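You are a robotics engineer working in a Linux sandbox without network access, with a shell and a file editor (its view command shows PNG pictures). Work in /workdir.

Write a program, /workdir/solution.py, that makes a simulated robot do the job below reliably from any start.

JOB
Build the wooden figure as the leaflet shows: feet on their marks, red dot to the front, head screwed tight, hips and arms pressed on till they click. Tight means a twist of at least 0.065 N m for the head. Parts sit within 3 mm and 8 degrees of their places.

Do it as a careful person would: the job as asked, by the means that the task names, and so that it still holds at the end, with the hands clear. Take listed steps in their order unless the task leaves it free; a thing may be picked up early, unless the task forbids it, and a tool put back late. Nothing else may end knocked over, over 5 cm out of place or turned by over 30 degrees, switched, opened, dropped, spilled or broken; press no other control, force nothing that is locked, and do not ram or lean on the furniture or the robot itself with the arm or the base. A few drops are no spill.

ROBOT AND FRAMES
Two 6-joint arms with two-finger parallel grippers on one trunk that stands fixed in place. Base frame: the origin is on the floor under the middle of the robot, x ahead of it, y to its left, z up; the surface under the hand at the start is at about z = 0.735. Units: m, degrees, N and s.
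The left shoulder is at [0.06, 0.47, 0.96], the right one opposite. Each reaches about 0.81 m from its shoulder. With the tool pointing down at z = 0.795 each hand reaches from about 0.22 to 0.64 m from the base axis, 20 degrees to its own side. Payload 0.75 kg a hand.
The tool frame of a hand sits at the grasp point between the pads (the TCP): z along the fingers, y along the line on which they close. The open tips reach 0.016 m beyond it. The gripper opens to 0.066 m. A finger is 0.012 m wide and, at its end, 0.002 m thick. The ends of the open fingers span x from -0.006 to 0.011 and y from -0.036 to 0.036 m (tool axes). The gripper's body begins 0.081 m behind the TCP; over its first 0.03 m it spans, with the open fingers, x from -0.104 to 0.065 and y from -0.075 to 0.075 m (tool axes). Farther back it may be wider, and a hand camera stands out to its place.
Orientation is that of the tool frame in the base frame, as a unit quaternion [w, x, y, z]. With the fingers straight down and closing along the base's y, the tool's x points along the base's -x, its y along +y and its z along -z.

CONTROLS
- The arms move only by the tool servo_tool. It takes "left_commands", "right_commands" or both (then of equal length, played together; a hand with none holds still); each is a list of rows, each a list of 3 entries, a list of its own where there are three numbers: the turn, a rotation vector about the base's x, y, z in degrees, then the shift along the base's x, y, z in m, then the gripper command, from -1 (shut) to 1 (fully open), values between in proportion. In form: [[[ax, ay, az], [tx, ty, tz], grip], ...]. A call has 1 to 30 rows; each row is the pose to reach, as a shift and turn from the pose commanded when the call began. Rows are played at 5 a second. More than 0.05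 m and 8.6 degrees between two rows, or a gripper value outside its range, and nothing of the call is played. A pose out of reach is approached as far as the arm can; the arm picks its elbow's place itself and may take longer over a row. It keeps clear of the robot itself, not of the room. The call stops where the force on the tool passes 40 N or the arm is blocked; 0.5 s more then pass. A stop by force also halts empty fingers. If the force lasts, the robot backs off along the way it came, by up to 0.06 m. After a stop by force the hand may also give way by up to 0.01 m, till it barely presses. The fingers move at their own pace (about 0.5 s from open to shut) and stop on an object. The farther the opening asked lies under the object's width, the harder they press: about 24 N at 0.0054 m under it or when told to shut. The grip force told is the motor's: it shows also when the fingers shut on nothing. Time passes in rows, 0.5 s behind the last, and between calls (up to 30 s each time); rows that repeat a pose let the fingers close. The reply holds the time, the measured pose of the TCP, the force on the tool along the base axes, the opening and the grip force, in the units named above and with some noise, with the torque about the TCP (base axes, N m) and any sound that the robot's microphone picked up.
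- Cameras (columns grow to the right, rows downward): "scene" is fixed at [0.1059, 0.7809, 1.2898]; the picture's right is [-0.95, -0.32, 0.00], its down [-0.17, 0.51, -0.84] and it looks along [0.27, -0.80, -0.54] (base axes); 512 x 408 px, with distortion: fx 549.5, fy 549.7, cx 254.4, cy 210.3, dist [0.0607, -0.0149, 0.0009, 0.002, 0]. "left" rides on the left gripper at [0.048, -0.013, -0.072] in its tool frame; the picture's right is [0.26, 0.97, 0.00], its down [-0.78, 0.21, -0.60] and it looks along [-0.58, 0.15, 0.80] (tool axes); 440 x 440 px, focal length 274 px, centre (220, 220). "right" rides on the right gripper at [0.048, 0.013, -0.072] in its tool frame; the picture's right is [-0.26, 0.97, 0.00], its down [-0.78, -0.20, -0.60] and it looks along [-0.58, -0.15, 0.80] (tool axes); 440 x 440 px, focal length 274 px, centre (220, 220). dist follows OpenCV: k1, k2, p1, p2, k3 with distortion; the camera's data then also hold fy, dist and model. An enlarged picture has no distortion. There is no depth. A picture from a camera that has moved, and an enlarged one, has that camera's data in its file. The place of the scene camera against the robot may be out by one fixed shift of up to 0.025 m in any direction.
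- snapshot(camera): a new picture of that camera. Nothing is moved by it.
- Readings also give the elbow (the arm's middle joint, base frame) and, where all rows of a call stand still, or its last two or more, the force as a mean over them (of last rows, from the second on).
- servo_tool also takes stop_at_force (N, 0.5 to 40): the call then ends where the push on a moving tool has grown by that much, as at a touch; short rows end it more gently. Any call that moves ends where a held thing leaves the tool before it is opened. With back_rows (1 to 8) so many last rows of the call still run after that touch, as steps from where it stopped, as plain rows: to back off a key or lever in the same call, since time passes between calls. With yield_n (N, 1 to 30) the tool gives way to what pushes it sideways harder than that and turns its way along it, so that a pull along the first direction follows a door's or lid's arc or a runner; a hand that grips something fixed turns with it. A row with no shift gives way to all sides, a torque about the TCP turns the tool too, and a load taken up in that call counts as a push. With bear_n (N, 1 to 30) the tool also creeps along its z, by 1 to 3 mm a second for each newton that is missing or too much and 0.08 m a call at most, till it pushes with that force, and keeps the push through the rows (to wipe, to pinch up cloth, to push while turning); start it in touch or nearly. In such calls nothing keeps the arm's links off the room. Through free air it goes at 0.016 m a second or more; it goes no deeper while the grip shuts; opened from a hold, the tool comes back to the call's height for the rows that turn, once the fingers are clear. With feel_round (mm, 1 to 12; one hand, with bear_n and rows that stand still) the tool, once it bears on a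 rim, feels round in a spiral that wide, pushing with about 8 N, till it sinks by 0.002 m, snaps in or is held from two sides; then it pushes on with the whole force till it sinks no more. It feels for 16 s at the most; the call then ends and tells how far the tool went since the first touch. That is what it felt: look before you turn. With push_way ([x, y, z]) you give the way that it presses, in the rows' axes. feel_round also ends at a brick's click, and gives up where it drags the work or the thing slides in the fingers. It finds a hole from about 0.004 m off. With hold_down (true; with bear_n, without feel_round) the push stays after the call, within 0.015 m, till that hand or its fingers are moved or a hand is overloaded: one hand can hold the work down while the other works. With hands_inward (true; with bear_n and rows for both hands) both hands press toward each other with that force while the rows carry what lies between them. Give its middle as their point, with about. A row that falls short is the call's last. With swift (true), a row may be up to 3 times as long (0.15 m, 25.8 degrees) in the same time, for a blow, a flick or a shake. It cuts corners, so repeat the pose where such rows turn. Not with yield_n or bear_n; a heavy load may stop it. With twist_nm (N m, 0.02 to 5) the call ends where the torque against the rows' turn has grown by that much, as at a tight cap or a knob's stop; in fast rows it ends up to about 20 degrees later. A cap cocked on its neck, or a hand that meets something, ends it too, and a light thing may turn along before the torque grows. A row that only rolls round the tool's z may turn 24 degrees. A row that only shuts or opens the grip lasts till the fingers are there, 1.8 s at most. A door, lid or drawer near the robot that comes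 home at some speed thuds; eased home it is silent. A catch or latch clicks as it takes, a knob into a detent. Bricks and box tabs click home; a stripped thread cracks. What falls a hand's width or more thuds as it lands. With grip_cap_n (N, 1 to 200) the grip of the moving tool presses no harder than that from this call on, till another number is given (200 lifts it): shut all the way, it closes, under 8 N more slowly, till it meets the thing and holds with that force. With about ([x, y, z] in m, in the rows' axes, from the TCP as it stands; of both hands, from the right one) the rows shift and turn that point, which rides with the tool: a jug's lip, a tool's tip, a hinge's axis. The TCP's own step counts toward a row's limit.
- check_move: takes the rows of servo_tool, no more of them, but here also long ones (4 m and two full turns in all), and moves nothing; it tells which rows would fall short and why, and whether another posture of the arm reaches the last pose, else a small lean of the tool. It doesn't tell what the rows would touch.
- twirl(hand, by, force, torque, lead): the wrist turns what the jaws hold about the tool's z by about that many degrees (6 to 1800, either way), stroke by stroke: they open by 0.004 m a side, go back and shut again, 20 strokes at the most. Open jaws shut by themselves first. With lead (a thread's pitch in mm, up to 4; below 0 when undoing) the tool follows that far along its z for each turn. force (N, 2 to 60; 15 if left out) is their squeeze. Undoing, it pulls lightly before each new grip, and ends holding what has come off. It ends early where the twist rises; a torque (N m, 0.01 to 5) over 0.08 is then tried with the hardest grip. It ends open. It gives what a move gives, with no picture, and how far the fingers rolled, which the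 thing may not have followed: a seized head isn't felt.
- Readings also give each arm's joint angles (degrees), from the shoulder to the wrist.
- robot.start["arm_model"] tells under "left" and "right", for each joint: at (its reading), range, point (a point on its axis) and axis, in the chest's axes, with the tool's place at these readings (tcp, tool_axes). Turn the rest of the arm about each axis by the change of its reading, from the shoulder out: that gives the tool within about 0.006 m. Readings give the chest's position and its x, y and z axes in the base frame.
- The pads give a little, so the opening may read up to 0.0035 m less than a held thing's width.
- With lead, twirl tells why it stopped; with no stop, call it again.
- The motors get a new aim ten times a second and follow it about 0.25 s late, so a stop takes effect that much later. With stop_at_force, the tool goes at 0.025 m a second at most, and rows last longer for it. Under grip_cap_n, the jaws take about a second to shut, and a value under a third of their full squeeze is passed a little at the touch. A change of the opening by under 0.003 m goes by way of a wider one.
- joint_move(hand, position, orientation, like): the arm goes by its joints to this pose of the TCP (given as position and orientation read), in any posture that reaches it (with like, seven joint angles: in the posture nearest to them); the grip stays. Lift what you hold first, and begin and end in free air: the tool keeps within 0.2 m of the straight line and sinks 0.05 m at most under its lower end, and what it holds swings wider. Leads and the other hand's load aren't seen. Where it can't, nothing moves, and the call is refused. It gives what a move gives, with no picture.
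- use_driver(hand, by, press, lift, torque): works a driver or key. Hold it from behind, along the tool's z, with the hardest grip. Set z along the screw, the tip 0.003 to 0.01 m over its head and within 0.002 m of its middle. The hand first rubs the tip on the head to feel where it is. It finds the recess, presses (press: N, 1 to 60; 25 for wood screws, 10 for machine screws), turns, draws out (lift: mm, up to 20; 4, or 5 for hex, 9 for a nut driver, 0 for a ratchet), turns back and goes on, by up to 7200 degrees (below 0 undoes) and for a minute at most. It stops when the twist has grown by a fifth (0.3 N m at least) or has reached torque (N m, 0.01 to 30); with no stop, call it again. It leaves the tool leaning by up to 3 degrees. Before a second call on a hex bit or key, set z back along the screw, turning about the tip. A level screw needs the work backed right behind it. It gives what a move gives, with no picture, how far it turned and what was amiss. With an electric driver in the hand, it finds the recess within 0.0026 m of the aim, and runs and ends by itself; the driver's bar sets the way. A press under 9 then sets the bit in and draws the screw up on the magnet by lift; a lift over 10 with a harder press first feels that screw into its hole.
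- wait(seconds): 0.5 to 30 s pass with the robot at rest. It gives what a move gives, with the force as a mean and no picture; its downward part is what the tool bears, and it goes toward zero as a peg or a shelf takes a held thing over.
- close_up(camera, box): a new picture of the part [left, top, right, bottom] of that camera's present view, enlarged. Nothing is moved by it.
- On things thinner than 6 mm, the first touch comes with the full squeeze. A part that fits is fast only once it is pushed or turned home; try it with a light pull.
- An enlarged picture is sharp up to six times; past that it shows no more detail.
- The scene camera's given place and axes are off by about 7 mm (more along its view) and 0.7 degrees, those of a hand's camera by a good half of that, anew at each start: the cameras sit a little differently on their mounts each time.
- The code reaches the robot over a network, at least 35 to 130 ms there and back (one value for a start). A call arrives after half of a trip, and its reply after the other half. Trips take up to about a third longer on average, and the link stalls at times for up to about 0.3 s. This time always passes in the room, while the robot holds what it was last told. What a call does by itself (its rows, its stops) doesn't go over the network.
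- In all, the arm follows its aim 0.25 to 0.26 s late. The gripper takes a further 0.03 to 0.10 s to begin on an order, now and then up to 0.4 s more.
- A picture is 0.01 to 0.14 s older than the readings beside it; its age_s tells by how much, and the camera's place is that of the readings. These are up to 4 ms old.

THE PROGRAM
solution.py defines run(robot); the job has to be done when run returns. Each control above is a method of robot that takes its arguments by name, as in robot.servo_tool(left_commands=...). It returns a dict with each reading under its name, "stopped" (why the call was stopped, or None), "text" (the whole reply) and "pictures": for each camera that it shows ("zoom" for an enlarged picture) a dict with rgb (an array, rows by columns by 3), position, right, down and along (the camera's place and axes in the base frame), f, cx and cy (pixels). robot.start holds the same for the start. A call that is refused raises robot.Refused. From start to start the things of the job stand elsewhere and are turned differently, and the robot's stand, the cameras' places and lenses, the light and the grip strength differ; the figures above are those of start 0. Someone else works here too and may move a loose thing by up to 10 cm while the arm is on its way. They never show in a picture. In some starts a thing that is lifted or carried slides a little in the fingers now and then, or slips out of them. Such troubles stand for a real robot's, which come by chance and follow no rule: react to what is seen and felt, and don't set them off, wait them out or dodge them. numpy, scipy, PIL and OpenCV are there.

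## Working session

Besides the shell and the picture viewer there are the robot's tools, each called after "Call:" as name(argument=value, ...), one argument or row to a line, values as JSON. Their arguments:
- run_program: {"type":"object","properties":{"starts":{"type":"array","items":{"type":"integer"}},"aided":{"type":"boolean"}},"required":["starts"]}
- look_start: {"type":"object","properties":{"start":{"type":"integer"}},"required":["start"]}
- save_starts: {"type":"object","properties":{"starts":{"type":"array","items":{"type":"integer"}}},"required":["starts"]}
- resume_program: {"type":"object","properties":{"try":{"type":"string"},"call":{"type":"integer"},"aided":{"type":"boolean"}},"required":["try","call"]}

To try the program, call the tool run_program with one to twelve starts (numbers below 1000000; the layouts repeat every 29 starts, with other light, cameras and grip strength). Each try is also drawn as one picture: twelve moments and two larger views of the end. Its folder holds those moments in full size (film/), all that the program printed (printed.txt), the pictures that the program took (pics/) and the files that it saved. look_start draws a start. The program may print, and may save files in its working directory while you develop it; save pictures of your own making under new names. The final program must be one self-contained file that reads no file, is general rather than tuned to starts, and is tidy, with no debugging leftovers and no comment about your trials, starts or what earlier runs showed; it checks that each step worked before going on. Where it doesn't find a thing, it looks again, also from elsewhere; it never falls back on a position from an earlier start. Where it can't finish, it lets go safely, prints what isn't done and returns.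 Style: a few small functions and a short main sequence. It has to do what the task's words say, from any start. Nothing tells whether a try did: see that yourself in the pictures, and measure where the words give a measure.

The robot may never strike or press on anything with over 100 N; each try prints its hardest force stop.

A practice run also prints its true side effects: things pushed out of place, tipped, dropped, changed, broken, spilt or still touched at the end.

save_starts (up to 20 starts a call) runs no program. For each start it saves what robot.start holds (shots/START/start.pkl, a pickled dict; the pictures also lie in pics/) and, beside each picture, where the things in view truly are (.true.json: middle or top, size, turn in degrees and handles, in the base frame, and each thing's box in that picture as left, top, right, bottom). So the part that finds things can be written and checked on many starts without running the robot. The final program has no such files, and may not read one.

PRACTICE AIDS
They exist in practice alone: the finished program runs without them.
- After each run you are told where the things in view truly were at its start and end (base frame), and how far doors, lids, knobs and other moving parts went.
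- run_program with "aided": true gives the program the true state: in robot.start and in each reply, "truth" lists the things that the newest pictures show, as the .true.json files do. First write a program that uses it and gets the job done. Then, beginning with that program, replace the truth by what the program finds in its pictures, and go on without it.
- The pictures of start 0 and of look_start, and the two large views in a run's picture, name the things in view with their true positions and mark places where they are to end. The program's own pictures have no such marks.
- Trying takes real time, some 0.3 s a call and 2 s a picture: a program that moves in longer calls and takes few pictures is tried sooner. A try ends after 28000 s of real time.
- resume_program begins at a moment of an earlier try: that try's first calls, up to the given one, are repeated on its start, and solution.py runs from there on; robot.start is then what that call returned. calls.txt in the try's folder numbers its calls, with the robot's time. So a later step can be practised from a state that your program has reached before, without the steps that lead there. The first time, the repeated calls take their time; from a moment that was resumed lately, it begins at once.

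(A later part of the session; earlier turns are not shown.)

```bash
cd /workdir; cat src/i_handle.py
```

```text
# ---------------------------------------------------------------- picking parts up and putting them on

TIGHT = 0.11
COARSE, FINE = [0.008, 0.006, 0.004, 0.003, 0.002], [0.003, 0.002, 0.0012, 0.0007, 0.0005]


def turns_of(name):
    """Turns about its upright axis that leave a part as it is."""
    return spin(2, rad(ALL_ROUND if name in ROUND else [0, 180] if name == "hips" else [0]))


def refind(world, hand, thing, reaches):
    """Corrects the pose of a loose part from a close look; tells how much of its outline was found."""
    view = hand.look(thing.middle, 0.022 + norm(thing.skin - thing.middle, axis=1).max())
    tilt, height = (0.04, 0.002) if hand.other.held else (0.008, 0.0007)
    return refine(world, [view], thing, [tilt, tilt, 0.06, 0.004, 0.004, height], reaches)


def grasp(world, plan):
    """Closes the fingers on a part, after closer and closer looks at it."""
    hand, thing, world.handled = plan.hand, plan.thing, plan.thing
    hand.open_to(plan.width + SPARE)
    travel(world, hand, backed(thing.pose @ plan.grasp, APPROACH), 0.003)
    if refind(world, hand, thing, COARSE + FINE[2:]) < 0.36 and not hand.other.held:
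        raise Trouble(f"the {thing.name} is not where it was")
    hand.settle(backed(thing.pose @ plan.grasp, 0.018), 0.002, 2)
    refind(world, hand, thing, FINE)
    hand.line(backed(thing.pose @ plan.grasp, 0.002), 0.008)
    hand.settle(thing.pose @ plan.grasp, 0.001)
    hand.open_to(0)
    if not -0.0045 < hand.opening - plan.width < 0.003:
        raise Trouble(f"the fingers did not get hold of the {thing.name}")
    hand.held, hand.hold = thing, inv(hand.tool) @ thing.pose @ plan.grasp @ inv(plan.held)
    hand.hold[1, 3] = inv(plan.held)[1, 3]


def pick(world, plan):
    """Takes a part, lifts it unless it is on the figure, and passes it on if so planned; gives the last plan."""
    hand, thing = plan.hand, plan.thing
    travel_home(world, hand.other)
    grasp(world, plan)
    if not world.holds(thing.name, thing.pose):
        hand.line(raised(hand.tool, 0.03), 0.008)
    if plan.then:
        travel(world, hand, plan.goal @ inv(hand.hold), 0.002)
        origin, thing.pose = thing.pose, hand.tool @ hand.hold
        try:
            grasp(world, plan.then)
            let_go(hand)
            travel_home(world, hand)
        finally:
            thing.pose = origin
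    return plan.then or plan


def let_go(hand):
    if hand.held:
        hand.held.pose, hand.held = hand.tool @ hand.hold, None
    hand.open_to(hand.opening + 0.009)
    hand.line(backed(hand.tool, 0.045))


def set_down(world, hand, goal):
    """Puts the held thing on the table at the goal pose."""
    thing, tool = hand.held, goal @ inv(hand.hold)
    travel(world, hand, raised(tool, 0.02), 0.002)
    hand.settle(raised(tool, 0.004), 0.0015, 2)
    hand.line(raised(tool, -0.002 if thing.name == "base" else 0), 0.003)
    let_go(hand)
    thing.pose = placed(goal, np.r_[thing.pose[:2, 3], goal[2, 3]])


def put_away(world, hand):
    """Sets the held thing down where it came from or at a free spot; failing that, right below the hand."""
    thing = hand.held
    goals = np.concatenate([thing.pose[None]] + (resting_poses(world, thing) if thing.name != "base" else []))
    score = place_merit(world, hand, thing, goals @ inv(hand.hold), np.full(len(goals), hand.opening + 0.003), 0.01)
    for goal in goals[np.argsort(0.02 * np.arange(len(goals)) - score - goals[:, 2, 2])[:3]]:
        with suppress(Trouble):
            hand.line(raised(hand.tool, 0.012))
            set_down(world, hand, goal)
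        if not hand.held:
            return
    load = apply(hand.tool, np.vstack([load_of(thing, hand.hold), BALLS[:, :3]]))
    drops = np.arange(0, 0.4, 0.002)
    blocked = world.room([thing]).distance(load - drops[:, None, None] * UP).min(1) < 0.002
    with suppress(Trouble):
        hand.line(raised(hand.tool, -drops[blocked.argmax()]), 0.004, touching=True)
    let_go(hand)


def empty_hands(world, hands):
    """Lets go safely of whatever the hands hold."""
    for hand in sorted(hands, key=lambda hand: hand.held is not None):
        if hand.held and hand.opening > 0.0015 and not world.holds(hand.held.name, hand.tool @ hand.hold):
            put_away(world, hand)
        elif hand.held or hand.grip == -1:
            let_go(hand)


def move_over(world, plans):
    """Carries out the best of the plans to put a thing elsewhere on the table; tells whether there was one."""
    plan = best_of(world, plans)
    if plan:
        pick(world, plan)
        set_down(world, plan.hand, plan.goal)
        if refind(world, plan.hand, plan.thing, COARSE + FINE[2:]) < 0.5:
            raise Trouble(f"the {plan.thing.name} does not rest as it was put down")
    return plan is not None


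def shift_base(world, hands):
    """Takes the bare base by its rods and sets it where both hands work well, facing the robot."""
    base, parts, ground = Thing("base", world.base), world.loose, world.ground
    world.base, world.loose = None, parts + [base]
    try:
        site = base_site(world, base)
        if norm(site - base.pose[:3, 3]) > 0:
            world.ground = np.where(norm((MAP - site)[..., :2], axis=2) < 0.095, np.nan, ground)
            for part in itertools.compress(parts, in_the_way(parts, site)):
                move_over(world, relay_plans(world, hands, part, partial(standing_plans, world, hands)))
        rim = cKDTree(base.skin)
        for _ in range(3):
            if not move_over(world, base_plans(world, hands, base, site)):
                break
            parts = [part for part in parts if rim.query(part.skin)[0].min() > 0.004]
    finally:
        with suppress(Trouble):
            empty_hands(world, hands)
        world.base, world.loose, world.ground = settled(base.pose), parts, ground


def fetch(world, hands, step):
    """Takes a part with a grasp that serves for the step: at once, from the other hand, or after moving it over."""
    things = [thing for thing in world.loose if thing.name == step.name]
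    placed_on = [thing for thing in things if world.holds(thing.name, thing.pose)]
    goals = world.seat(step) @ turns_of(step.name)
    if placed_on:
        things, goals = placed_on, goals[[norm(turn_of(goals @ inv(placed_on[0].pose)), axis=1).argmin()]]
    direct, handed = (partial(planner, world, hands, goals=goals, step=step) for planner in (plans_for, handover_plans))
    for _ in range(3):
        for planner in [direct] if placed_on else [direct, handed]:
            plan = best_of(world, [plan for thing in things for plan in planner(thing)])
            if plan:
                return pick(world, plan)
        if placed_on or not any(move_over(world, relay_plans(world, hands, thing, onward))
                                for onward in (direct, partial(standing_plans, world, hands)) for thing in things):
            break
    raise Trouble(f"there is no way to bring the {step.name} to the figure")


class Fitting:
    """Puts the part in one hand onto the figure, while the other hand's camera watches from the side."""

    def __init__(self, world, plan, step):
        self.world, self.hand, self.thing, self.step = world, plan.hand, plan.thing, step
        self.turn, self.slide = inv(world.seat(step)) @ plan.goal, step.slide / 1000
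        self.bias, self.post, self.views = np.zeros(6), None, []

    def tool_at(self, height):
        """The tool pose that holds the part in line, at a height above its seat."""
        return self.world.seat(self.step) @ shift(0, 0, height) @ self.turn @ inv(self.hand.hold)

    def miss(self):
        """Where the part is, as a turn and shift from its seat in the seat's axes."""
        return gap(self.turn, inv(self.world.seat(self.step)) @ self.hand.tool @ self.hand.hold)

    def measure(self, windows, reaches, yaw_spread=0.02):
        """Fits the figure and the held part to pictures of the windows (hand, point, radius)."""
        world, hand = self.world, self.hand
        self.views = views = [looker.look(point, radius) for looker, point, radius in windows]
        part, pivot = hand.tool @ hand.hold, shift(*windows[0][1])
        around = [(BACKGROUND[thing.name], thing.pose) for thing in world.loose if thing is not self.thing]

        def base(x):
            return nudge(pivot, x[:6]) @ inv(pivot) @ world.base

        def scene(x):
            things = [(self.thing.shape, nudge(part, x[6:12]))] + world.bodies(base(x), x[18:]) + around
            return [view.bodies(things, nudge(view.camera, x[12:18] * (looker is not hand)))
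                    for view, (looker, _, _) in zip(views, windows)]

        spread = np.r_[0.004, 0.004, yaw_spread, [0.003] * 2, 0.002, [0.05] * 3, [0.002] * 3, [0.004] * 3, [0.002] * 3, SLACK]
        result = fit(views, scene, spread, reaches, np.r_[np.zeros(12), self.bias, world.slack])
        world.base, world.slack = base(result.x), result.x[18:]
        hand.hold, self.bias = inv(hand.tool) @ nudge(part, result.x[6:12]), result.x[12:18]
        if self.thing.name in ROUND:
            self.turn = spin(2, heading((inv(world.seat(self.step)) @ hand.tool @ hand.hold)[:, 0]))
        return share([s[0] for s in result.support]), share([b for s in result.support for b in s[1:2 + len(world.done)]])

    def close_look(self, reaches=FINE):
        hand, name = self.hand, self.thing.name
        point = (hand.tool @ hand.hold)[:3, 3] + (-0.005 if name.endswith("arm") else 0.008) * UP
        windows = [(looker, point, 0.035 if name in ("neck", "waist") else 0.05) for looker in (hand, hand.other)]
        if name.endswith("arm"):
            windows = [(hand, point - 0.025 * UP, 0.07), (hand.other, point, 0.025),
                       (hand.other, apply(self.world.base, 0.18 * UP), 0.07)]
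        return self.measure(windows, reaches, 0.02 if self.step.support == "base" else 0.002)

    def faces_front(self):
        """Whether the last pictures agree with where the part's toe or red dot is taken to be."""
        part = Thing(self.thing.name, self.hand.tool @ self.hand.hold)
        return toe_shows(self.views, part) if part.name == "shin" else part.name != "chest" or dot_balance(self.views, part) > -0.6

    def look_at_marks(self):
        """Takes the base's turn from its marks alone, since the parts on it have play."""
        world = self.world
        marks, parts = apply(world.base, np.array([0, 0.009, 0])), world.background()[1:]
        views = [looker.look(marks, 0.04) for looker in (self.hand, self.hand.other)]

        def scene(x):
            things = [(SHAPES["base"][:2], world.base @ spin(2, x[0]))] + parts
            return [view.bodies(things, view.camera @ shift(*slip, 0)) for view, slip in zip(views, x[1:].reshape(2, 2))]

        result = fit(views, scene, [0.03] + [0.002] * 4, FINE)
        if share([support[0] for support in result.support]) > 0.5:
            world.base = world.base @ spin(2, result.x[0])

    def watch(self):
        """Brings the other hand to its post, and takes the measure of the figure and the part."""
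        world, hand, seated = self.world, self.hand, self.tool_at(0)
        passes = np.array([hand.tool, self.tool_at(self.slide / 2), seated, backed(seated, 0.045)])
        tip = min(world.tip(self.step), (hand.tool @ hand.hold)[:3, 3], key=lambda point: point[2])
        self.post = observer_post(world, hand, passes, tip)
        travel(world, hand.other, self.post, 0.01)
        centre = (world.tip(self.step) + world.base[:3, 3]) / 2
        windows = [(looker, centre + 0.01 * UP, 0.07 + 0.7 * (centre[2] - DISC)) for looker in (hand, hand.other)]
        if self.measure(windows, COARSE)[1] < 0.3:
            raise Trouble("the figure is not where it should be")
        if self.step.support != "base":
            self.look_at_marks()
        if self.close_look()[0] < 0.3 or not self.faces_front():
            raise Trouble(f"the {self.thing.name} is not in the fingers as it should be")

    def approach(self):
        """Brings the part over the tip and lines it up."""
        world, hand = self.world, self.hand
        confirm_base(world, hand.other)
        travel(world, hand, self.tool_at(self.slide + 0.016), 0.003)
        self.watch()
        hand.settle(self.tool_at(self.slide + 0.006), 0.0015, 2)

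    def engage(self):
        """Lowers the part till the tip is inside it."""
        hand = self.hand
        for attempt in range(8):
            self.close_look()
            hand.settle(self.tool_at(self.slide + 0.003), 0.0008, 3)
            hand.line(self.tool_at(self.slide - 0.007), 0.003, touching=True)
            if self.miss()[5] < self.slide - 0.005:
                return
            self.close_look()
            if self.miss()[5] < self.slide - 0.0015 and norm(self.miss()[3:5]) < 0.0016:
                return
            hand.line(raised(hand.tool, 0.007))
        raise Trouble(f"the {self.thing.name} does not go on")

    def lower(self, height):
        """Slides the part down to a height above its seat, in stages.

        Where it sticks, it is lined up anew; a round part that keeps sticking is left to slide the last bit by itself.
        """
        for attempt in range(14):
            stage = max(self.miss()[5] - 0.025, height)
            self.hand.line(self.tool_at(stage), 0.006, touching=True)
            if self.miss()[5] > max(stage, 0) + 0.005:
                self.hand.line(self.tool_at(self.miss()[5] + 0.003))
                self.close_look()
                self.hand.settle(self.tool_at(self.miss()[5]), 0.0008, 2)
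                if self.thing.name in SLIDING and attempt > 1 and self.miss()[5] < min(0.025, self.slide - 0.008):
                    return
            elif stage == height:
                return
        raise Trouble(f"the {self.thing.name} does not slide down")

    def press(self):
        """Pushes the part down harder and harder, keeping it in line, till it has clicked."""
        lead = np.zeros(6)
        for depth in np.arange(0.003, 0.04, 0.004):
            self.hand.line(nudge(self.tool_at(-depth), lead), 0.004, touching=True)
            if self.hand.rig.clicks > self.world.clicks:
                return self.hand.line(self.tool_at(0))
            lead[:5] += 0.7 * gap(self.hand.tool, self.tool_at(0))[:5]
        raise Trouble(f"the {self.thing.name} does not click")

    def check(self, leeway):
        """Looks whether the part, now let go, sits in its place and is turned by no more than the leeway."""
        travel(self.world, self.hand.other, self.post, 0.01)
        if self.thing.name in SLIDING:
            self.thing.pose = self.world.seat(self.step) @ self.turn
        self.hand.hold = inv(self.hand.tool) @ self.thing.pose
        found, _ = self.close_look(COARSE[2:3] + FINE)
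        self.thing.pose, miss = self.hand.tool @ self.hand.hold, self.miss()
        if found < 0.3 or not self.world.holds(self.thing.name, self.thing.pose) or not self.faces_front():
            raise Trouble(f"the {self.thing.name} is not on the figure as it should be")
        return norm(miss[3:]) < 0.0028 and abs(miss[2]) < leeway


def swept_by(hand):
    """Joint angles that the last joint passes in a whole stroke."""
    return np.c_[np.tile(hand.q[:5], (12, 1)), rad(np.arange(-165, 180, 30))]


def steady(world, hand):
    """Takes hold of the figure by its hips, clear of the other hand's strokes."""
    hips, grasps = world.figure[5], grasps_of("hips", "steady")
    room = Room([world.room().tree.data, arm_skin(hand.other, swept_by(hand.other), 0.04)])
    tools = hips.pose @ grasps.tool
    score = merit(hand, room, np.stack([backed(tools, back) for back in (0, 0.02, APPROACH + 0.01)], 1), grasps.width + SPARE)
    score -= grasps.penalty + abs(lean_of(tools) - 70) / 60
    if score.max() == -np.inf:
        raise Trouble("the hips cannot be held")
    grasp, width = grasps.tool[score.argmax()], grasps.width[score.argmax()]
    hand.open_to(width + SPARE)
    travel(world, hand, backed(hips.pose @ grasp, APPROACH + 0.01), 0.003)
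    hand.line(backed(hips.pose @ grasp, 0.002), 0.008)
    hand.settle(hips.pose @ grasp, 0.001)
    hand.open_to(0)
    if abs(hand.opening - width) > 0.006:
        raise Trouble("the fingers did not get hold of the hips")


def screw_on(world, hand):
    """Turns the head in long strokes till a fresh grip can no longer turn it with the tightening twist."""
    grip, width = raised(hand.tool, -0.003), hand.opening
    steady(world, hand.other)
    trial = False
    for stroke in range(16):
        angle, step = (rad(40), 4) if trial else (rad(160) - hand.q[5], 18)
        firm = "torque" in (hand.roll(angle, step, twist_nm=TIGHT)["stopped"] or "")
        if firm and trial:
            return
        trial = firm
        hand.open_to(width + 0.013)
        hand.roll(rad(-150) - hand.q[5], 23)
        hand.settle(grip @ spin(2, heading((inv(grip) @ hand.tool)[:, 0])), 0.0025, 2)
        hand.open_to(0)
        if abs(hand.opening - width) > 0.004:
            raise Trouble("the head is not between the fingers")
    raise Trouble("the head does not get tight")
```

```bash
cd /workdir; cat src/c_vision.py src/b_shapes.py
```

```text
# ---------------------------------------------------------------- fitting shapes to pictures

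TABLE_TINT = np.array([-0.52, 0.005])


def tints(rgb):
    """Warmth and greenness of colours, both independent of the brightness."""
    r, g, b = np.moveaxis(np.log(rgb + 6.0), -1, 0)
    return np.stack([r - b, g - (r + b) / 2], -1)


def soft(x):
    return np.clip(0.5 + x, 0, 1)


def colour_classes(rgb, cast):
    """How much each colour looks like each material, from 0 to 1."""
    warmth, green = np.moveaxis(tints(rgb) - cast, -1, 0)
    light = rgb.max(-1)
    glare, burnt = np.clip((light - 130) / 90, 0, 1), np.clip((light - 240) / 12, 0, 1)
    warm = soft((warmth - 0.2 + 0.2 * glare + 0.15 * burnt) / 0.15) * soft((light - 18) / 12)
    red, cloth = soft((-0.1 - green) / 0.05), soft((green - 0.1 * warmth - 0.15 - 0.03 * burnt) / 0.04)
    yellow = soft((green - 0.022 - 0.025 * abs(warmth) - 0.03 * burnt) / 0.025)
    brown = np.maximum(warm, soft((warmth + 0.08) / 0.1) * soft((light - 70) / 30)) * (1 - yellow) * (1 - red) * (1 - burnt)
    blue = soft((-0.36 - warmth) / 0.12) * soft((light - 24) / 15)
    return {"warm": np.maximum(warm * (1 - burnt * (1 - yellow)), brown), "wood": warm * yellow * (1 - cloth), "brown": brown,
            "red": warm * red, "cloth": warm * cloth, "paper": (1 - warm * yellow) * (1 - brown) * (1 - blue) * soft((light - 130) / 40),
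            "shade": soft((warmth + 0.17) / 0.2) * soft((green - 0.02) / 0.05),
            "blue": blue, "black": soft((70 - light) / 40)}


def colour_cast(rgb):
    """How far the table's blue, the bluest thing in a wide picture, is off in it."""
    tint = tints(cv2.GaussianBlur(rgb.astype(np.float32), (0, 0), 1.5))[rgb.max(-1) > 0.5 * np.percentile(rgb, 90)]
    return np.median(tint[tint[:, 0] < np.percentile(tint[:, 0], 6) + 0.12], 0) - TABLE_TINT


class View:
    """A picture with its lens, its camera's pose and colour cast, and the grippers as they stood."""

    def __init__(self, picture, camera, cast, fingers, other_hand):
        self.rgb = np.ascontiguousarray(picture["rgb"])
        self.f, self.centre = picture["f"], np.array([picture["cx"], picture["cy"]]) - 0.5
        self.size = np.array(self.rgb.shape[1::-1])
        self.camera, self.cast, self.fingers, self.other_hand = camera, cast, fingers, other_hand

    def pixels(self, points):
        return self.project(apply(inv(self.camera), points))

    def bodies(self, things, camera=None):
        """The (shape, pose) of the things and then of the grippers, in the camera's frame."""
        seen = inv(self.camera if camera is None else camera)
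        return [(shape, seen @ T) for shape, T in things + self.other_hand] + self.fingers

    def project(self, X):
        return X[..., :2] / np.maximum(X[..., 2:], 0.004) * self.f + self.centre

    def ray(self, uv):
        return unit(np.append((uv - self.centre) / self.f, np.ones(np.shape(uv)[:-1] + (1,)), -1))

    def shows(self, uv, border=2):
        return ((uv > border) & (uv < self.size - 1 - border)).all(-1)

    @cached_property
    def masked(self):
        """The pixels that the grippers or the robot's stand cover."""
        rays = self.ray(np.dstack(np.meshgrid(*map(np.arange, self.size)))) @ self.camera[:3, :3].T
        mask = np.uint8(behind_stand(self.camera[:3, 3], rays))
        for shape, T in self.bodies([]):
            for X in (apply(T, lump.points) for lump in shape):
                if X[:, 2].max() > 0.01 and (X[:, 2].min() > 0 or norm(X, axis=1).min() < 0.08):
                    paint(mask, self.project(X))
        return cv2.dilate(mask, np.ones((5, 5), np.uint8)) > 0

    def classes(self, *names):
        """Layers that tell how much each pixel looks like each of these materials."""
        look = colour_classes(cv2.GaussianBlur(self.rgb.astype(np.float32), (0, 0), 0.7), self.cast.astype(np.float32))
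        return np.stack([look[name] * ~self.masked for name in names], -1)

    @cached_property
    def layers(self):
        return (100 * self.classes("wood", "blue", "brown", "paper", "cloth")).astype(np.uint8)

    @cached_property
    def woodenness(self):
        """From 100 where a pixel shows wood, or shade close to it, to -100 where it shows something else."""
        layers = self.classes("wood", "blue", "brown", "paper", "cloth")
        near = cv2.dilate(layers[..., 0], np.ones((int(0.07 * self.f) | 1,) * 2, np.uint8)) * ~self.masked
        shade = near * np.maximum(1 - layers.sum(2), 0)
        return np.clip(layers @ [100, -100, -100, -70, -70] + 70 * shade, -100, 100).astype(np.int8)

    def sees(self, point):
        uv = self.pixels(point)
        return self.shows(uv, 0.03 * self.f) and not self.masked[int(uv[1]), int(uv[0])]


def behind_stand(eye, rays):
    """Which rays from an eye above the robot's stand meet its top."""
    ahead, above = STAND[0] - eye[..., 0], eye[..., 2] - STAND[1]
    return (ahead > 0) & (rays[..., 2] < 0) & (rays[..., 0] * above < -rays[..., 2] * ahead)


def sample(image, uv, border=cv2.BORDER_CONSTANT):
    return cv2.remap(image, uv.astype(np.float32), None, cv2.INTER_LINEAR, borderMode=border)


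def paint(image, uv, value=1):
    """Fills the convex hull of the points."""
    cv2.fillConvexPoly(image, cv2.convexHull(np.rint(np.clip(uv, -9000, 9000) * 8).astype(np.int32)), value, shift=3)


def outline(view, lump, T, spacing):
    """Points of a lump that lie on its outline in the picture, with the outward normals there."""
    uv = view.project(apply(T, lump.points))
    first = cv2.convexHull(uv.astype(np.float32), returnPoints=False)[:, 0]
    second = np.roll(first, -1)
    side = uv[second] - uv[first]
    length = norm(side, axis=1) + 1e-9
    run = np.cumsum(length)
    at = np.arange(spacing / 2, run[-1], max(spacing, run[-1] / 400))
    k = np.searchsorted(run, at)
    back = ((run[k] - at) / length[k])[:, None]
    return lump.points[first[k]] * back + lump.points[second[k]] * (1 - back), unit(side[k, ::-1] * [1, -1])


def hidden(X, lump, T):
    """Which points (camera frame) lie behind a lump at the pose T."""
    normals = lump.planes[:, :3] @ T[:3, :3].T
    start, rate = lump.planes[:, 3] - normals @ T[:3, 3] - 0.0004, X @ normals.T
    t = -start / np.where(abs(rate) < 1e-9, 1e-9, rate)
    enter, leave = np.where(rate < 0, t, 0).max(1), np.where(rate > 0, t, 9).min(1)
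    return (enter < leave) & (enter < 1)


def visible_edges(view, bodies, spacing):
    """Rows of (body, material, point, normal) for the outlines that nothing hides or blends with."""
    cover = {kind: np.zeros(view.size[::-1], np.uint8) for kind in MATERIALS}
    lumps = []
    for index, (shape, T) in enumerate(bodies):
        for lump in shape:
            X = apply(T, lump.points)
            uv = view.project(X)
            if X[:, 2].max() > 0.01 and (uv.max(0) > 0).all() and (uv.min(0) < view.size).all():
                paint(cover[lump.kind], uv)
                lumps.append((index, lump, T, uv.min(0) - 3, uv.max(0) + 3))
    rows = [np.zeros((0, 7))]
    for index, lump, T, _, _ in lumps:
        if lump.traced:
            points, normals = outline(view, lump, T, spacing)
            X = apply(T, points)
            uv = view.project(X)
            keep = view.shows(uv, 4)
            keep &= ~behind_stand(view.camera[:3, 3], X @ view.camera[:3, :3].T) | (lump.kind == "black")
            x, y = np.clip(np.rint(uv + 3 * normals), 0, view.size - 1).astype(int).T
            for kind in MATERIALS[lump.kind]:
                keep &= cover[kind][y, x] == 0
            for _, other, To, low, high in lumps:
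                if other.kind == "black" != lump.kind or (other.kind, lump.kind) == ("wood", "metal"):
                    near = keep & ((uv > low) & (uv < high)).all(1)
                    if near.any():
                        keep[near] = ~hidden(X[near], other, To)
            label = np.tile([index, list(MATERIALS).index(lump.kind)], (keep.sum(), 1))
            rows.append(np.c_[label, points[keep], normals[keep]])
    return np.vstack(rows)


def find_edges(view, uv, normals, kinds, reach):
    """Offsets along the normals to the edges that best suit the materials, and how clear these are."""
    step = max(0.5, reach / 14)
    s = np.arange(-17, 18) * step + 0.0
    s = np.r_[s[0] - np.arange(5, 0, -1) * step, s, s[-1] + np.arange(1, 6) * step]
    rgb = sample(view.rgb, uv[:, None] + s[:, None] * normals[:, None], cv2.BORDER_REPLICATE).astype(np.float32)
    rgb = cv2.GaussianBlur(rgb, (7, 1), max(0.6 / step, 0.6), sigmaY=1e-3)
    root = np.sqrt(rgb + 4)
    slope = np.gradient(root, axis=1) / min(step, 1.0)
    contrast, rise = norm(slope, axis=2), slope.sum(2) / 1.7
    hue = norm(np.gradient(tints(rgb + 8) * [7, 22], axis=1), axis=2) / min(step, 1.0) + 0.35 * contrast
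    wide = max(1, round(2 / step))
    look = colour_classes(rgb, view.cast)
    inner, outer = (lambda a: np.roll(a, wide, 1)), (lambda a: np.roll(a, -wide, 1))
    wooden = np.maximum(inner(0.2 * look["warm"] + 0.8 * look["wood"]), inner(look["shade"]) * outer(look["blue"]))
    pale = root.min(2)
    score = np.choose(kinds[:, None], [
        hue * wooden * (1 - 0.8 * outer(look["wood"])),
        hue * inner(look["warm"]) * (1 - outer(look["warm"])),
        (0.4 * contrast + 0.25 * hue) * (1 - 0.8 * inner(np.maximum(look["blue"], look["wood"]))),
        np.maximum(rise, 0) * inner(look["black"]),
        0.5 * (pale - np.maximum(np.roll(pale, 2 * wide, 1), np.roll(pale, -2 * wide, 1))),
    ])
    k = (score * np.exp(-0.5 * (s / reach) ** 2) * (abs(s) <= 1.22 * reach)).argmax(1)
    sharp = np.choose(kinds[:, None], [contrast + 0.3 * hue] * 3 + [contrast, pale])
    n, k = np.arange(len(k)), np.clip(k, 3, len(s) - 4)
    clear = score[n, k]
    for _ in range(2):
        k = k + np.argmax([sharp[n, k - 1], sharp[n, k], sharp[n, k + 1]], 0) - 1
    a, b, c = sharp[n, k - 1], sharp[n, k], sharp[n, k + 1]
    return s[k] + step * np.clip(0.5 * (a - c) / np.minimum(a - 2 * b + c, -1e-6), -1, 1), soft((clear - 0.3) / 0.3)


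Fit = namedtuple("Fit", "x information support")


def fit(views, scene, sigma, reaches, start=None):
    """Finds the parameters x under which the outlines of scene(x) lie on the edges in the pictures.

    scene(x) lists, for each view, its (shape, pose in the camera's frame); sigma is the spread of
    each parameter about 0, and reaches are the search ranges (m) of the successive rounds.
    support[view][body] counts the outline points that found their edge, and all that are in sight.
    """
    sigma = np.asarray(sigma, float)
    x = np.zeros(len(sigma)) if start is None else np.array(start, float)
    for reach in reaches:
        now, moved = scene(x), [scene(x + step) for step in np.eye(len(x)) * 1e-6]
        rates, misses, trusts, scales, owners = [], [], [], [], []
        for v, view in enumerate(views):
            rows = visible_edges(view, now[v], 7)
            if not len(rows):
                continue
            body, kinds, normals = rows[:, 0].astype(int), rows[:, 1].astype(int), rows[:, 5:]
            points = np.c_[rows[:, 2:5], np.ones(len(rows))]
            poses = np.array([T for _, T in now[v]])
            X = np.einsum("nij,nj->ni", poses[body], points)[:, :3]
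            pixel = np.median(X[:, 2]) / view.f
            pixels = np.clip(reach / pixel, 2.5, 70)
            miss, trust = find_edges(view, view.project(X), normals, kinds, pixels)
            pull = np.c_[normals, -(normals * X[:, :2]).sum(1) / X[:, 2]] * view.f / X[:, 2:]
            change = (np.array([[T for _, T in m[v]] for m in moved]) - poses)[:, :, :3].reshape(len(x), -1, 12) * 1e6
            noise = 1.0 + 0.0003 / pixel
            rates.append(np.einsum("knp,np->nk", change[:, body], (pull[:, :, None] * points[:, None]).reshape(-1, 12))
                         / noise)
            misses.append(miss / noise)
            trusts.append(trust * np.where(kinds == 2, 0.5, 1))
            scales.append(np.full(len(miss), max(pixels / 4, 0.4 + 0.0001 / pixel) / noise))
            owners.append(np.c_[np.full(len(miss), v), body])
        support = [np.zeros((len(bodies), 2)) for bodies in now]
        if not rates:
            return Fit(x, np.diag(sigma**-2), support)
        J, miss, trust, scale = (np.concatenate(a) for a in (rates, misses, trusts, scales))
        step = np.zeros(len(x))
        for widen in (3, 2, 1.4, 1, 1):
            weight = trust / (1 + ((miss - J @ step) / (scale * widen)) ** 2) ** 2
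            information = (J.T * weight) @ J + np.diag(sigma**-2)
            step = np.linalg.solve(information, J.T @ (weight * miss) - x / sigma**2)
        x = x + step
    for (v, body), good in zip(np.vstack(owners), (abs(miss - J @ step) < 0.65) & (trust > 0.2)):
        support[v][body] += good, 1
    return Fit(x, information, support)


# ---------------------------------------------------------------- shapes, as convex lumps (sizes in mm)

# An outline of a material is not traced where it lies over one of the materials listed with it.
MATERIALS = {"wood": ["wood"], "brown": ["wood", "metal", "brown"], "metal": ["metal"],
             "black": ["black", "wood"], "mark": ["wood", "metal"]}


class Lump:
    def __init__(self, points, kind="wood", traced=True):
        self.points, self.kind, self.traced = np.reshape(points, (-1, 3)) / 1000, kind, traced

    @cached_property
    def planes(self):
        return ConvexHull(self.points).equations

    @cached_property
    def skin(self):
        """Points about 2.5 mm apart all over the surface."""
        if self.kind == "mark":
            return self.points
        patches = []
        for corners in self.points[ConvexHull(self.points).simplices]:
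            n = int(np.ptp(corners, axis=0).max() / 0.002) + 2
            a, b = np.triu_indices(n)
            patches.append(np.c_[a, b - a, n - 1 - b] @ corners / (n - 1))
        return thinned(np.vstack(patches), 0.0025)


def thinned(points, spacing):
    """One point from each cell of a grid."""
    cells = np.rint(points / spacing).astype(np.int64) @ [1, 1 << 20, 1 << 40]
    return points[np.unique(cells, return_index=True)[1]]


def skin_of(shape):
    return np.vstack([lump.skin for lump in shape])


def rings(rows, power=2.0, count=24):
    """Superellipses with the rows (z, radius) or (z, half width, half depth)."""
    a = np.arange(count) * 2 * np.pi / count
    c, s = (np.sign(v) * abs(v) ** (2 / power) for v in (np.cos(a), np.sin(a)))
    return np.vstack([np.c_[row[1] * c, row[-1] * s, np.full(count, row[0])] for row in rows])


def ball(radius):
    return rings([(radius * np.sin(a), radius * np.cos(a)) for a in rad(np.arange(-80, 81, 20))], count=16)


def box(x, y, z):
    return np.array(list(itertools.product(x, y, z)), float)


def limb(points, x, z, angle):
    """Points laid from (x, z) along the direction that is turned by the angle from up towards x."""
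    return apply(shift(x, 0, z) @ spin(1, rad(angle)), points)


def turned(*rows):
    return Lump(rings(rows))


def arm_shape(*joints_xz):
    """An arm about the middle of its shoulder ball, from the (x, z) of its top, elbow, wrist and tip."""
    profiles = [[(0, 6.5), (0.12, 6.9), (0.3, 6.9), (0.6, 6.1), (0.88, 5.3)],
                [(0.1, 5.4), (0.3, 6.0), (0.55, 5.4), (0.93, 4.0)],
                [(0.1, 2.9, 3.6), (0.3, 4.2, 5.2), (0.5, 4.6, 5.6), (0.75, 4.0, 4.9), (1, 2.0, 2.5)]]
    lumps = [Lump(ball(8.8))]
    for (a, b), profile in zip(itertools.pairwise(np.array(joints_xz)), profiles):
        rows = [(row[0] * norm(b - a), *row[1:]) for row in profile]
        lumps.append(Lump(limb(rings(rows, count=16), *a, deg(np.arctan2(*(b - a))))))
    return lumps + [Lump(ball(r) + [x, 0, z]) for (x, z), r in zip(joints_xz[1:3], (5.4, 3.8))]


def foot_mark(x):
    a = np.arange(32) * np.pi / 16 + np.pi / 32
    return Lump(np.c_[x + 9.1 * np.cos(a), 8.55 * np.sin(a) + np.where(a < np.pi, 19.2, -1.0), 0 * a], "mark")


def board_shape(x, y, pegs):
    return [Lump(box((-x, x), (-y, y), (-12, 0)), "brown")] + [
        Lump(rings([(0, 2), (top, 2)], count=8) + [*place, 0], "metal") for *place, top in pegs]


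def finger_shape(s):
    tip = np.array([(-1.3, 0, 16), (8.9, 0, 16), (8.4, 1.7, 16), (-1.5, 1, 16),
                    (-16.8, 4.3, -26), (18.1, 4.8, -26), (16.2, 21.1, -26), (-17.3, 19.5, -26)])
    root = np.vstack([tip[4:], box((-30, 33), (3, 30), (-60, -45))])
    return [Lump(tip * [1, s, 1], "black"), Lump(root * [1, s, 1], "black", False)]


FINGERS = [finger_shape(1), finger_shape(-1)]
GRIPPER_BODY = [Lump(box((-30, 30), (-78, 78), (-125, -77)), "black", False),
                Lump(box((-104, -30), (-25, 25), (-135, -93)), "black", False),
                Lump(box((38, 66), (-28, 28), (-95, -68)), "black", False)]
LEAFLET = Lump(np.vstack([box((-2, 195), (-212, 212), (0,)), box((94, 99), (-212, 212), (267,))]))
BOARDS = [board_shape(75, 70, [(-50, -35, 12), (0, -34, 10), (-30, 42, 18)]),
          board_shape(47.5, 70, box((-28, 28), (-25.5, 42.5), (21,)))]
SHAPES = {
    "base": [foot_mark(13), foot_mark(-13),
             Lump(rings([(-6.3, 62), (-3.2, 61.2), (-0.9, 58.9), (0, 55.7)], count=64), "brown"),
             Lump(rings([(-20.5, 62), (-6.3, 62)], count=64), "brown", False)]
            + [Lump(rings([(0, 1.8), (119.5, 1.8), (123.5, 0.8)], count=12) + [x, 0, 0], "metal") for x in (13, -13)],
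    "shin": [turned((16, 4.9), (22, 5.7), (30, 7.0), (38, 8.2), (44, 8.55), (48, 8.4), (52, 8.0), (56, 6.8)),
             Lump(ball(5.7) + [0, 0, 12.2]),
             Lump(np.vstack([rings([(0, r), (7.5, r)], 2.6, 16) + [0, y, 0] for y, r in ((-1.7, 6.3), (19.4, 6.8))]))],
    "thigh": [turned((9, 7.1), (20, 8.6), (30, 9.8), (36, 10.5), (40, 10.7), (45, 9.8)),
              turned((0, 5.1), (2, 6.4), (4, 7), (6, 7), (8, 6.3), (9.5, 5)),
              turned((45, 7.5), (47, 8.35), (49, 8.75), (51, 8.75), (53, 8.25), (56, 6.35))],
    "hips": [Lump(rings([(0, 22.3, 13.4), (3, 24.1, 14.8), (8, 25.1, 15.3), (14, 23.6, 14.2), (20, 21.2, 12.8),
                         (28, 16.3, 10)], 2.45, 32)),
             Lump(box((-2.45, 2.45), (-2.45, 2.45), (28, 83)), "metal"),
             Lump(rings([(83, 1.7), (102.3, 1.7), (103, 1.1)], count=12), "metal")],
    "waist": [turned((0, 9.9), (2, 11), (4.5, 11.8), (7, 12.05), (9.5, 11.8), (12, 11), (14, 9.9))],
    "chest": [Lump(rings([(0, 16, 9.6), (10, 18.9, 11.8), (20, 21.6, 13.3), (28, 24, 14.5), (34, 24.1, 14.7),
                          (37.8, 23.3, 13.9), (42, 17.5, 10.2)], 2.45, 32))]
             + [Lump(box((20 * s, 39.1 * s), (-2.4, 2.4), (23.6, 26.4)), "metal") for s in (1, -1)]
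             + [Lump(box((34.2 * s, 37.8 * s), (-1.8, 1.8), (26.4, 35.1)), "metal") for s in (1, -1)],
    "neck": [turned((0, 6.1), (2, 6.75), (5.5, 7), (9, 6.75), (11, 6.1))],
    "head": [turned((0, 6.7), (3, 8.7), (7, 10.5), (12, 11.95), (17, 12.8), (21, 12.9), (25, 12.1), (28, 10.8),
                    (31, 8.5), (33, 5.2), (34, 1.8))],
    "hanging arm": arm_shape((9.3, -5.4), (20.9, -41.8), (25.8, -74.8), (27, -96.1)),
    "waving arm": arm_shape((-8, 0.7), (-44.1, 3.6), (-64.5, 30.7), (-75.1, 48.8)),
}


def untraced(shape):
    """The same shape as mere background, which hides outlines or blends with them."""
    return [Lump(lump.points * 1000, lump.kind, False) for lump in shape if lump.kind != "mark"]


BACKGROUND = {name: untraced(shape) for name, shape in SHAPES.items()}
```

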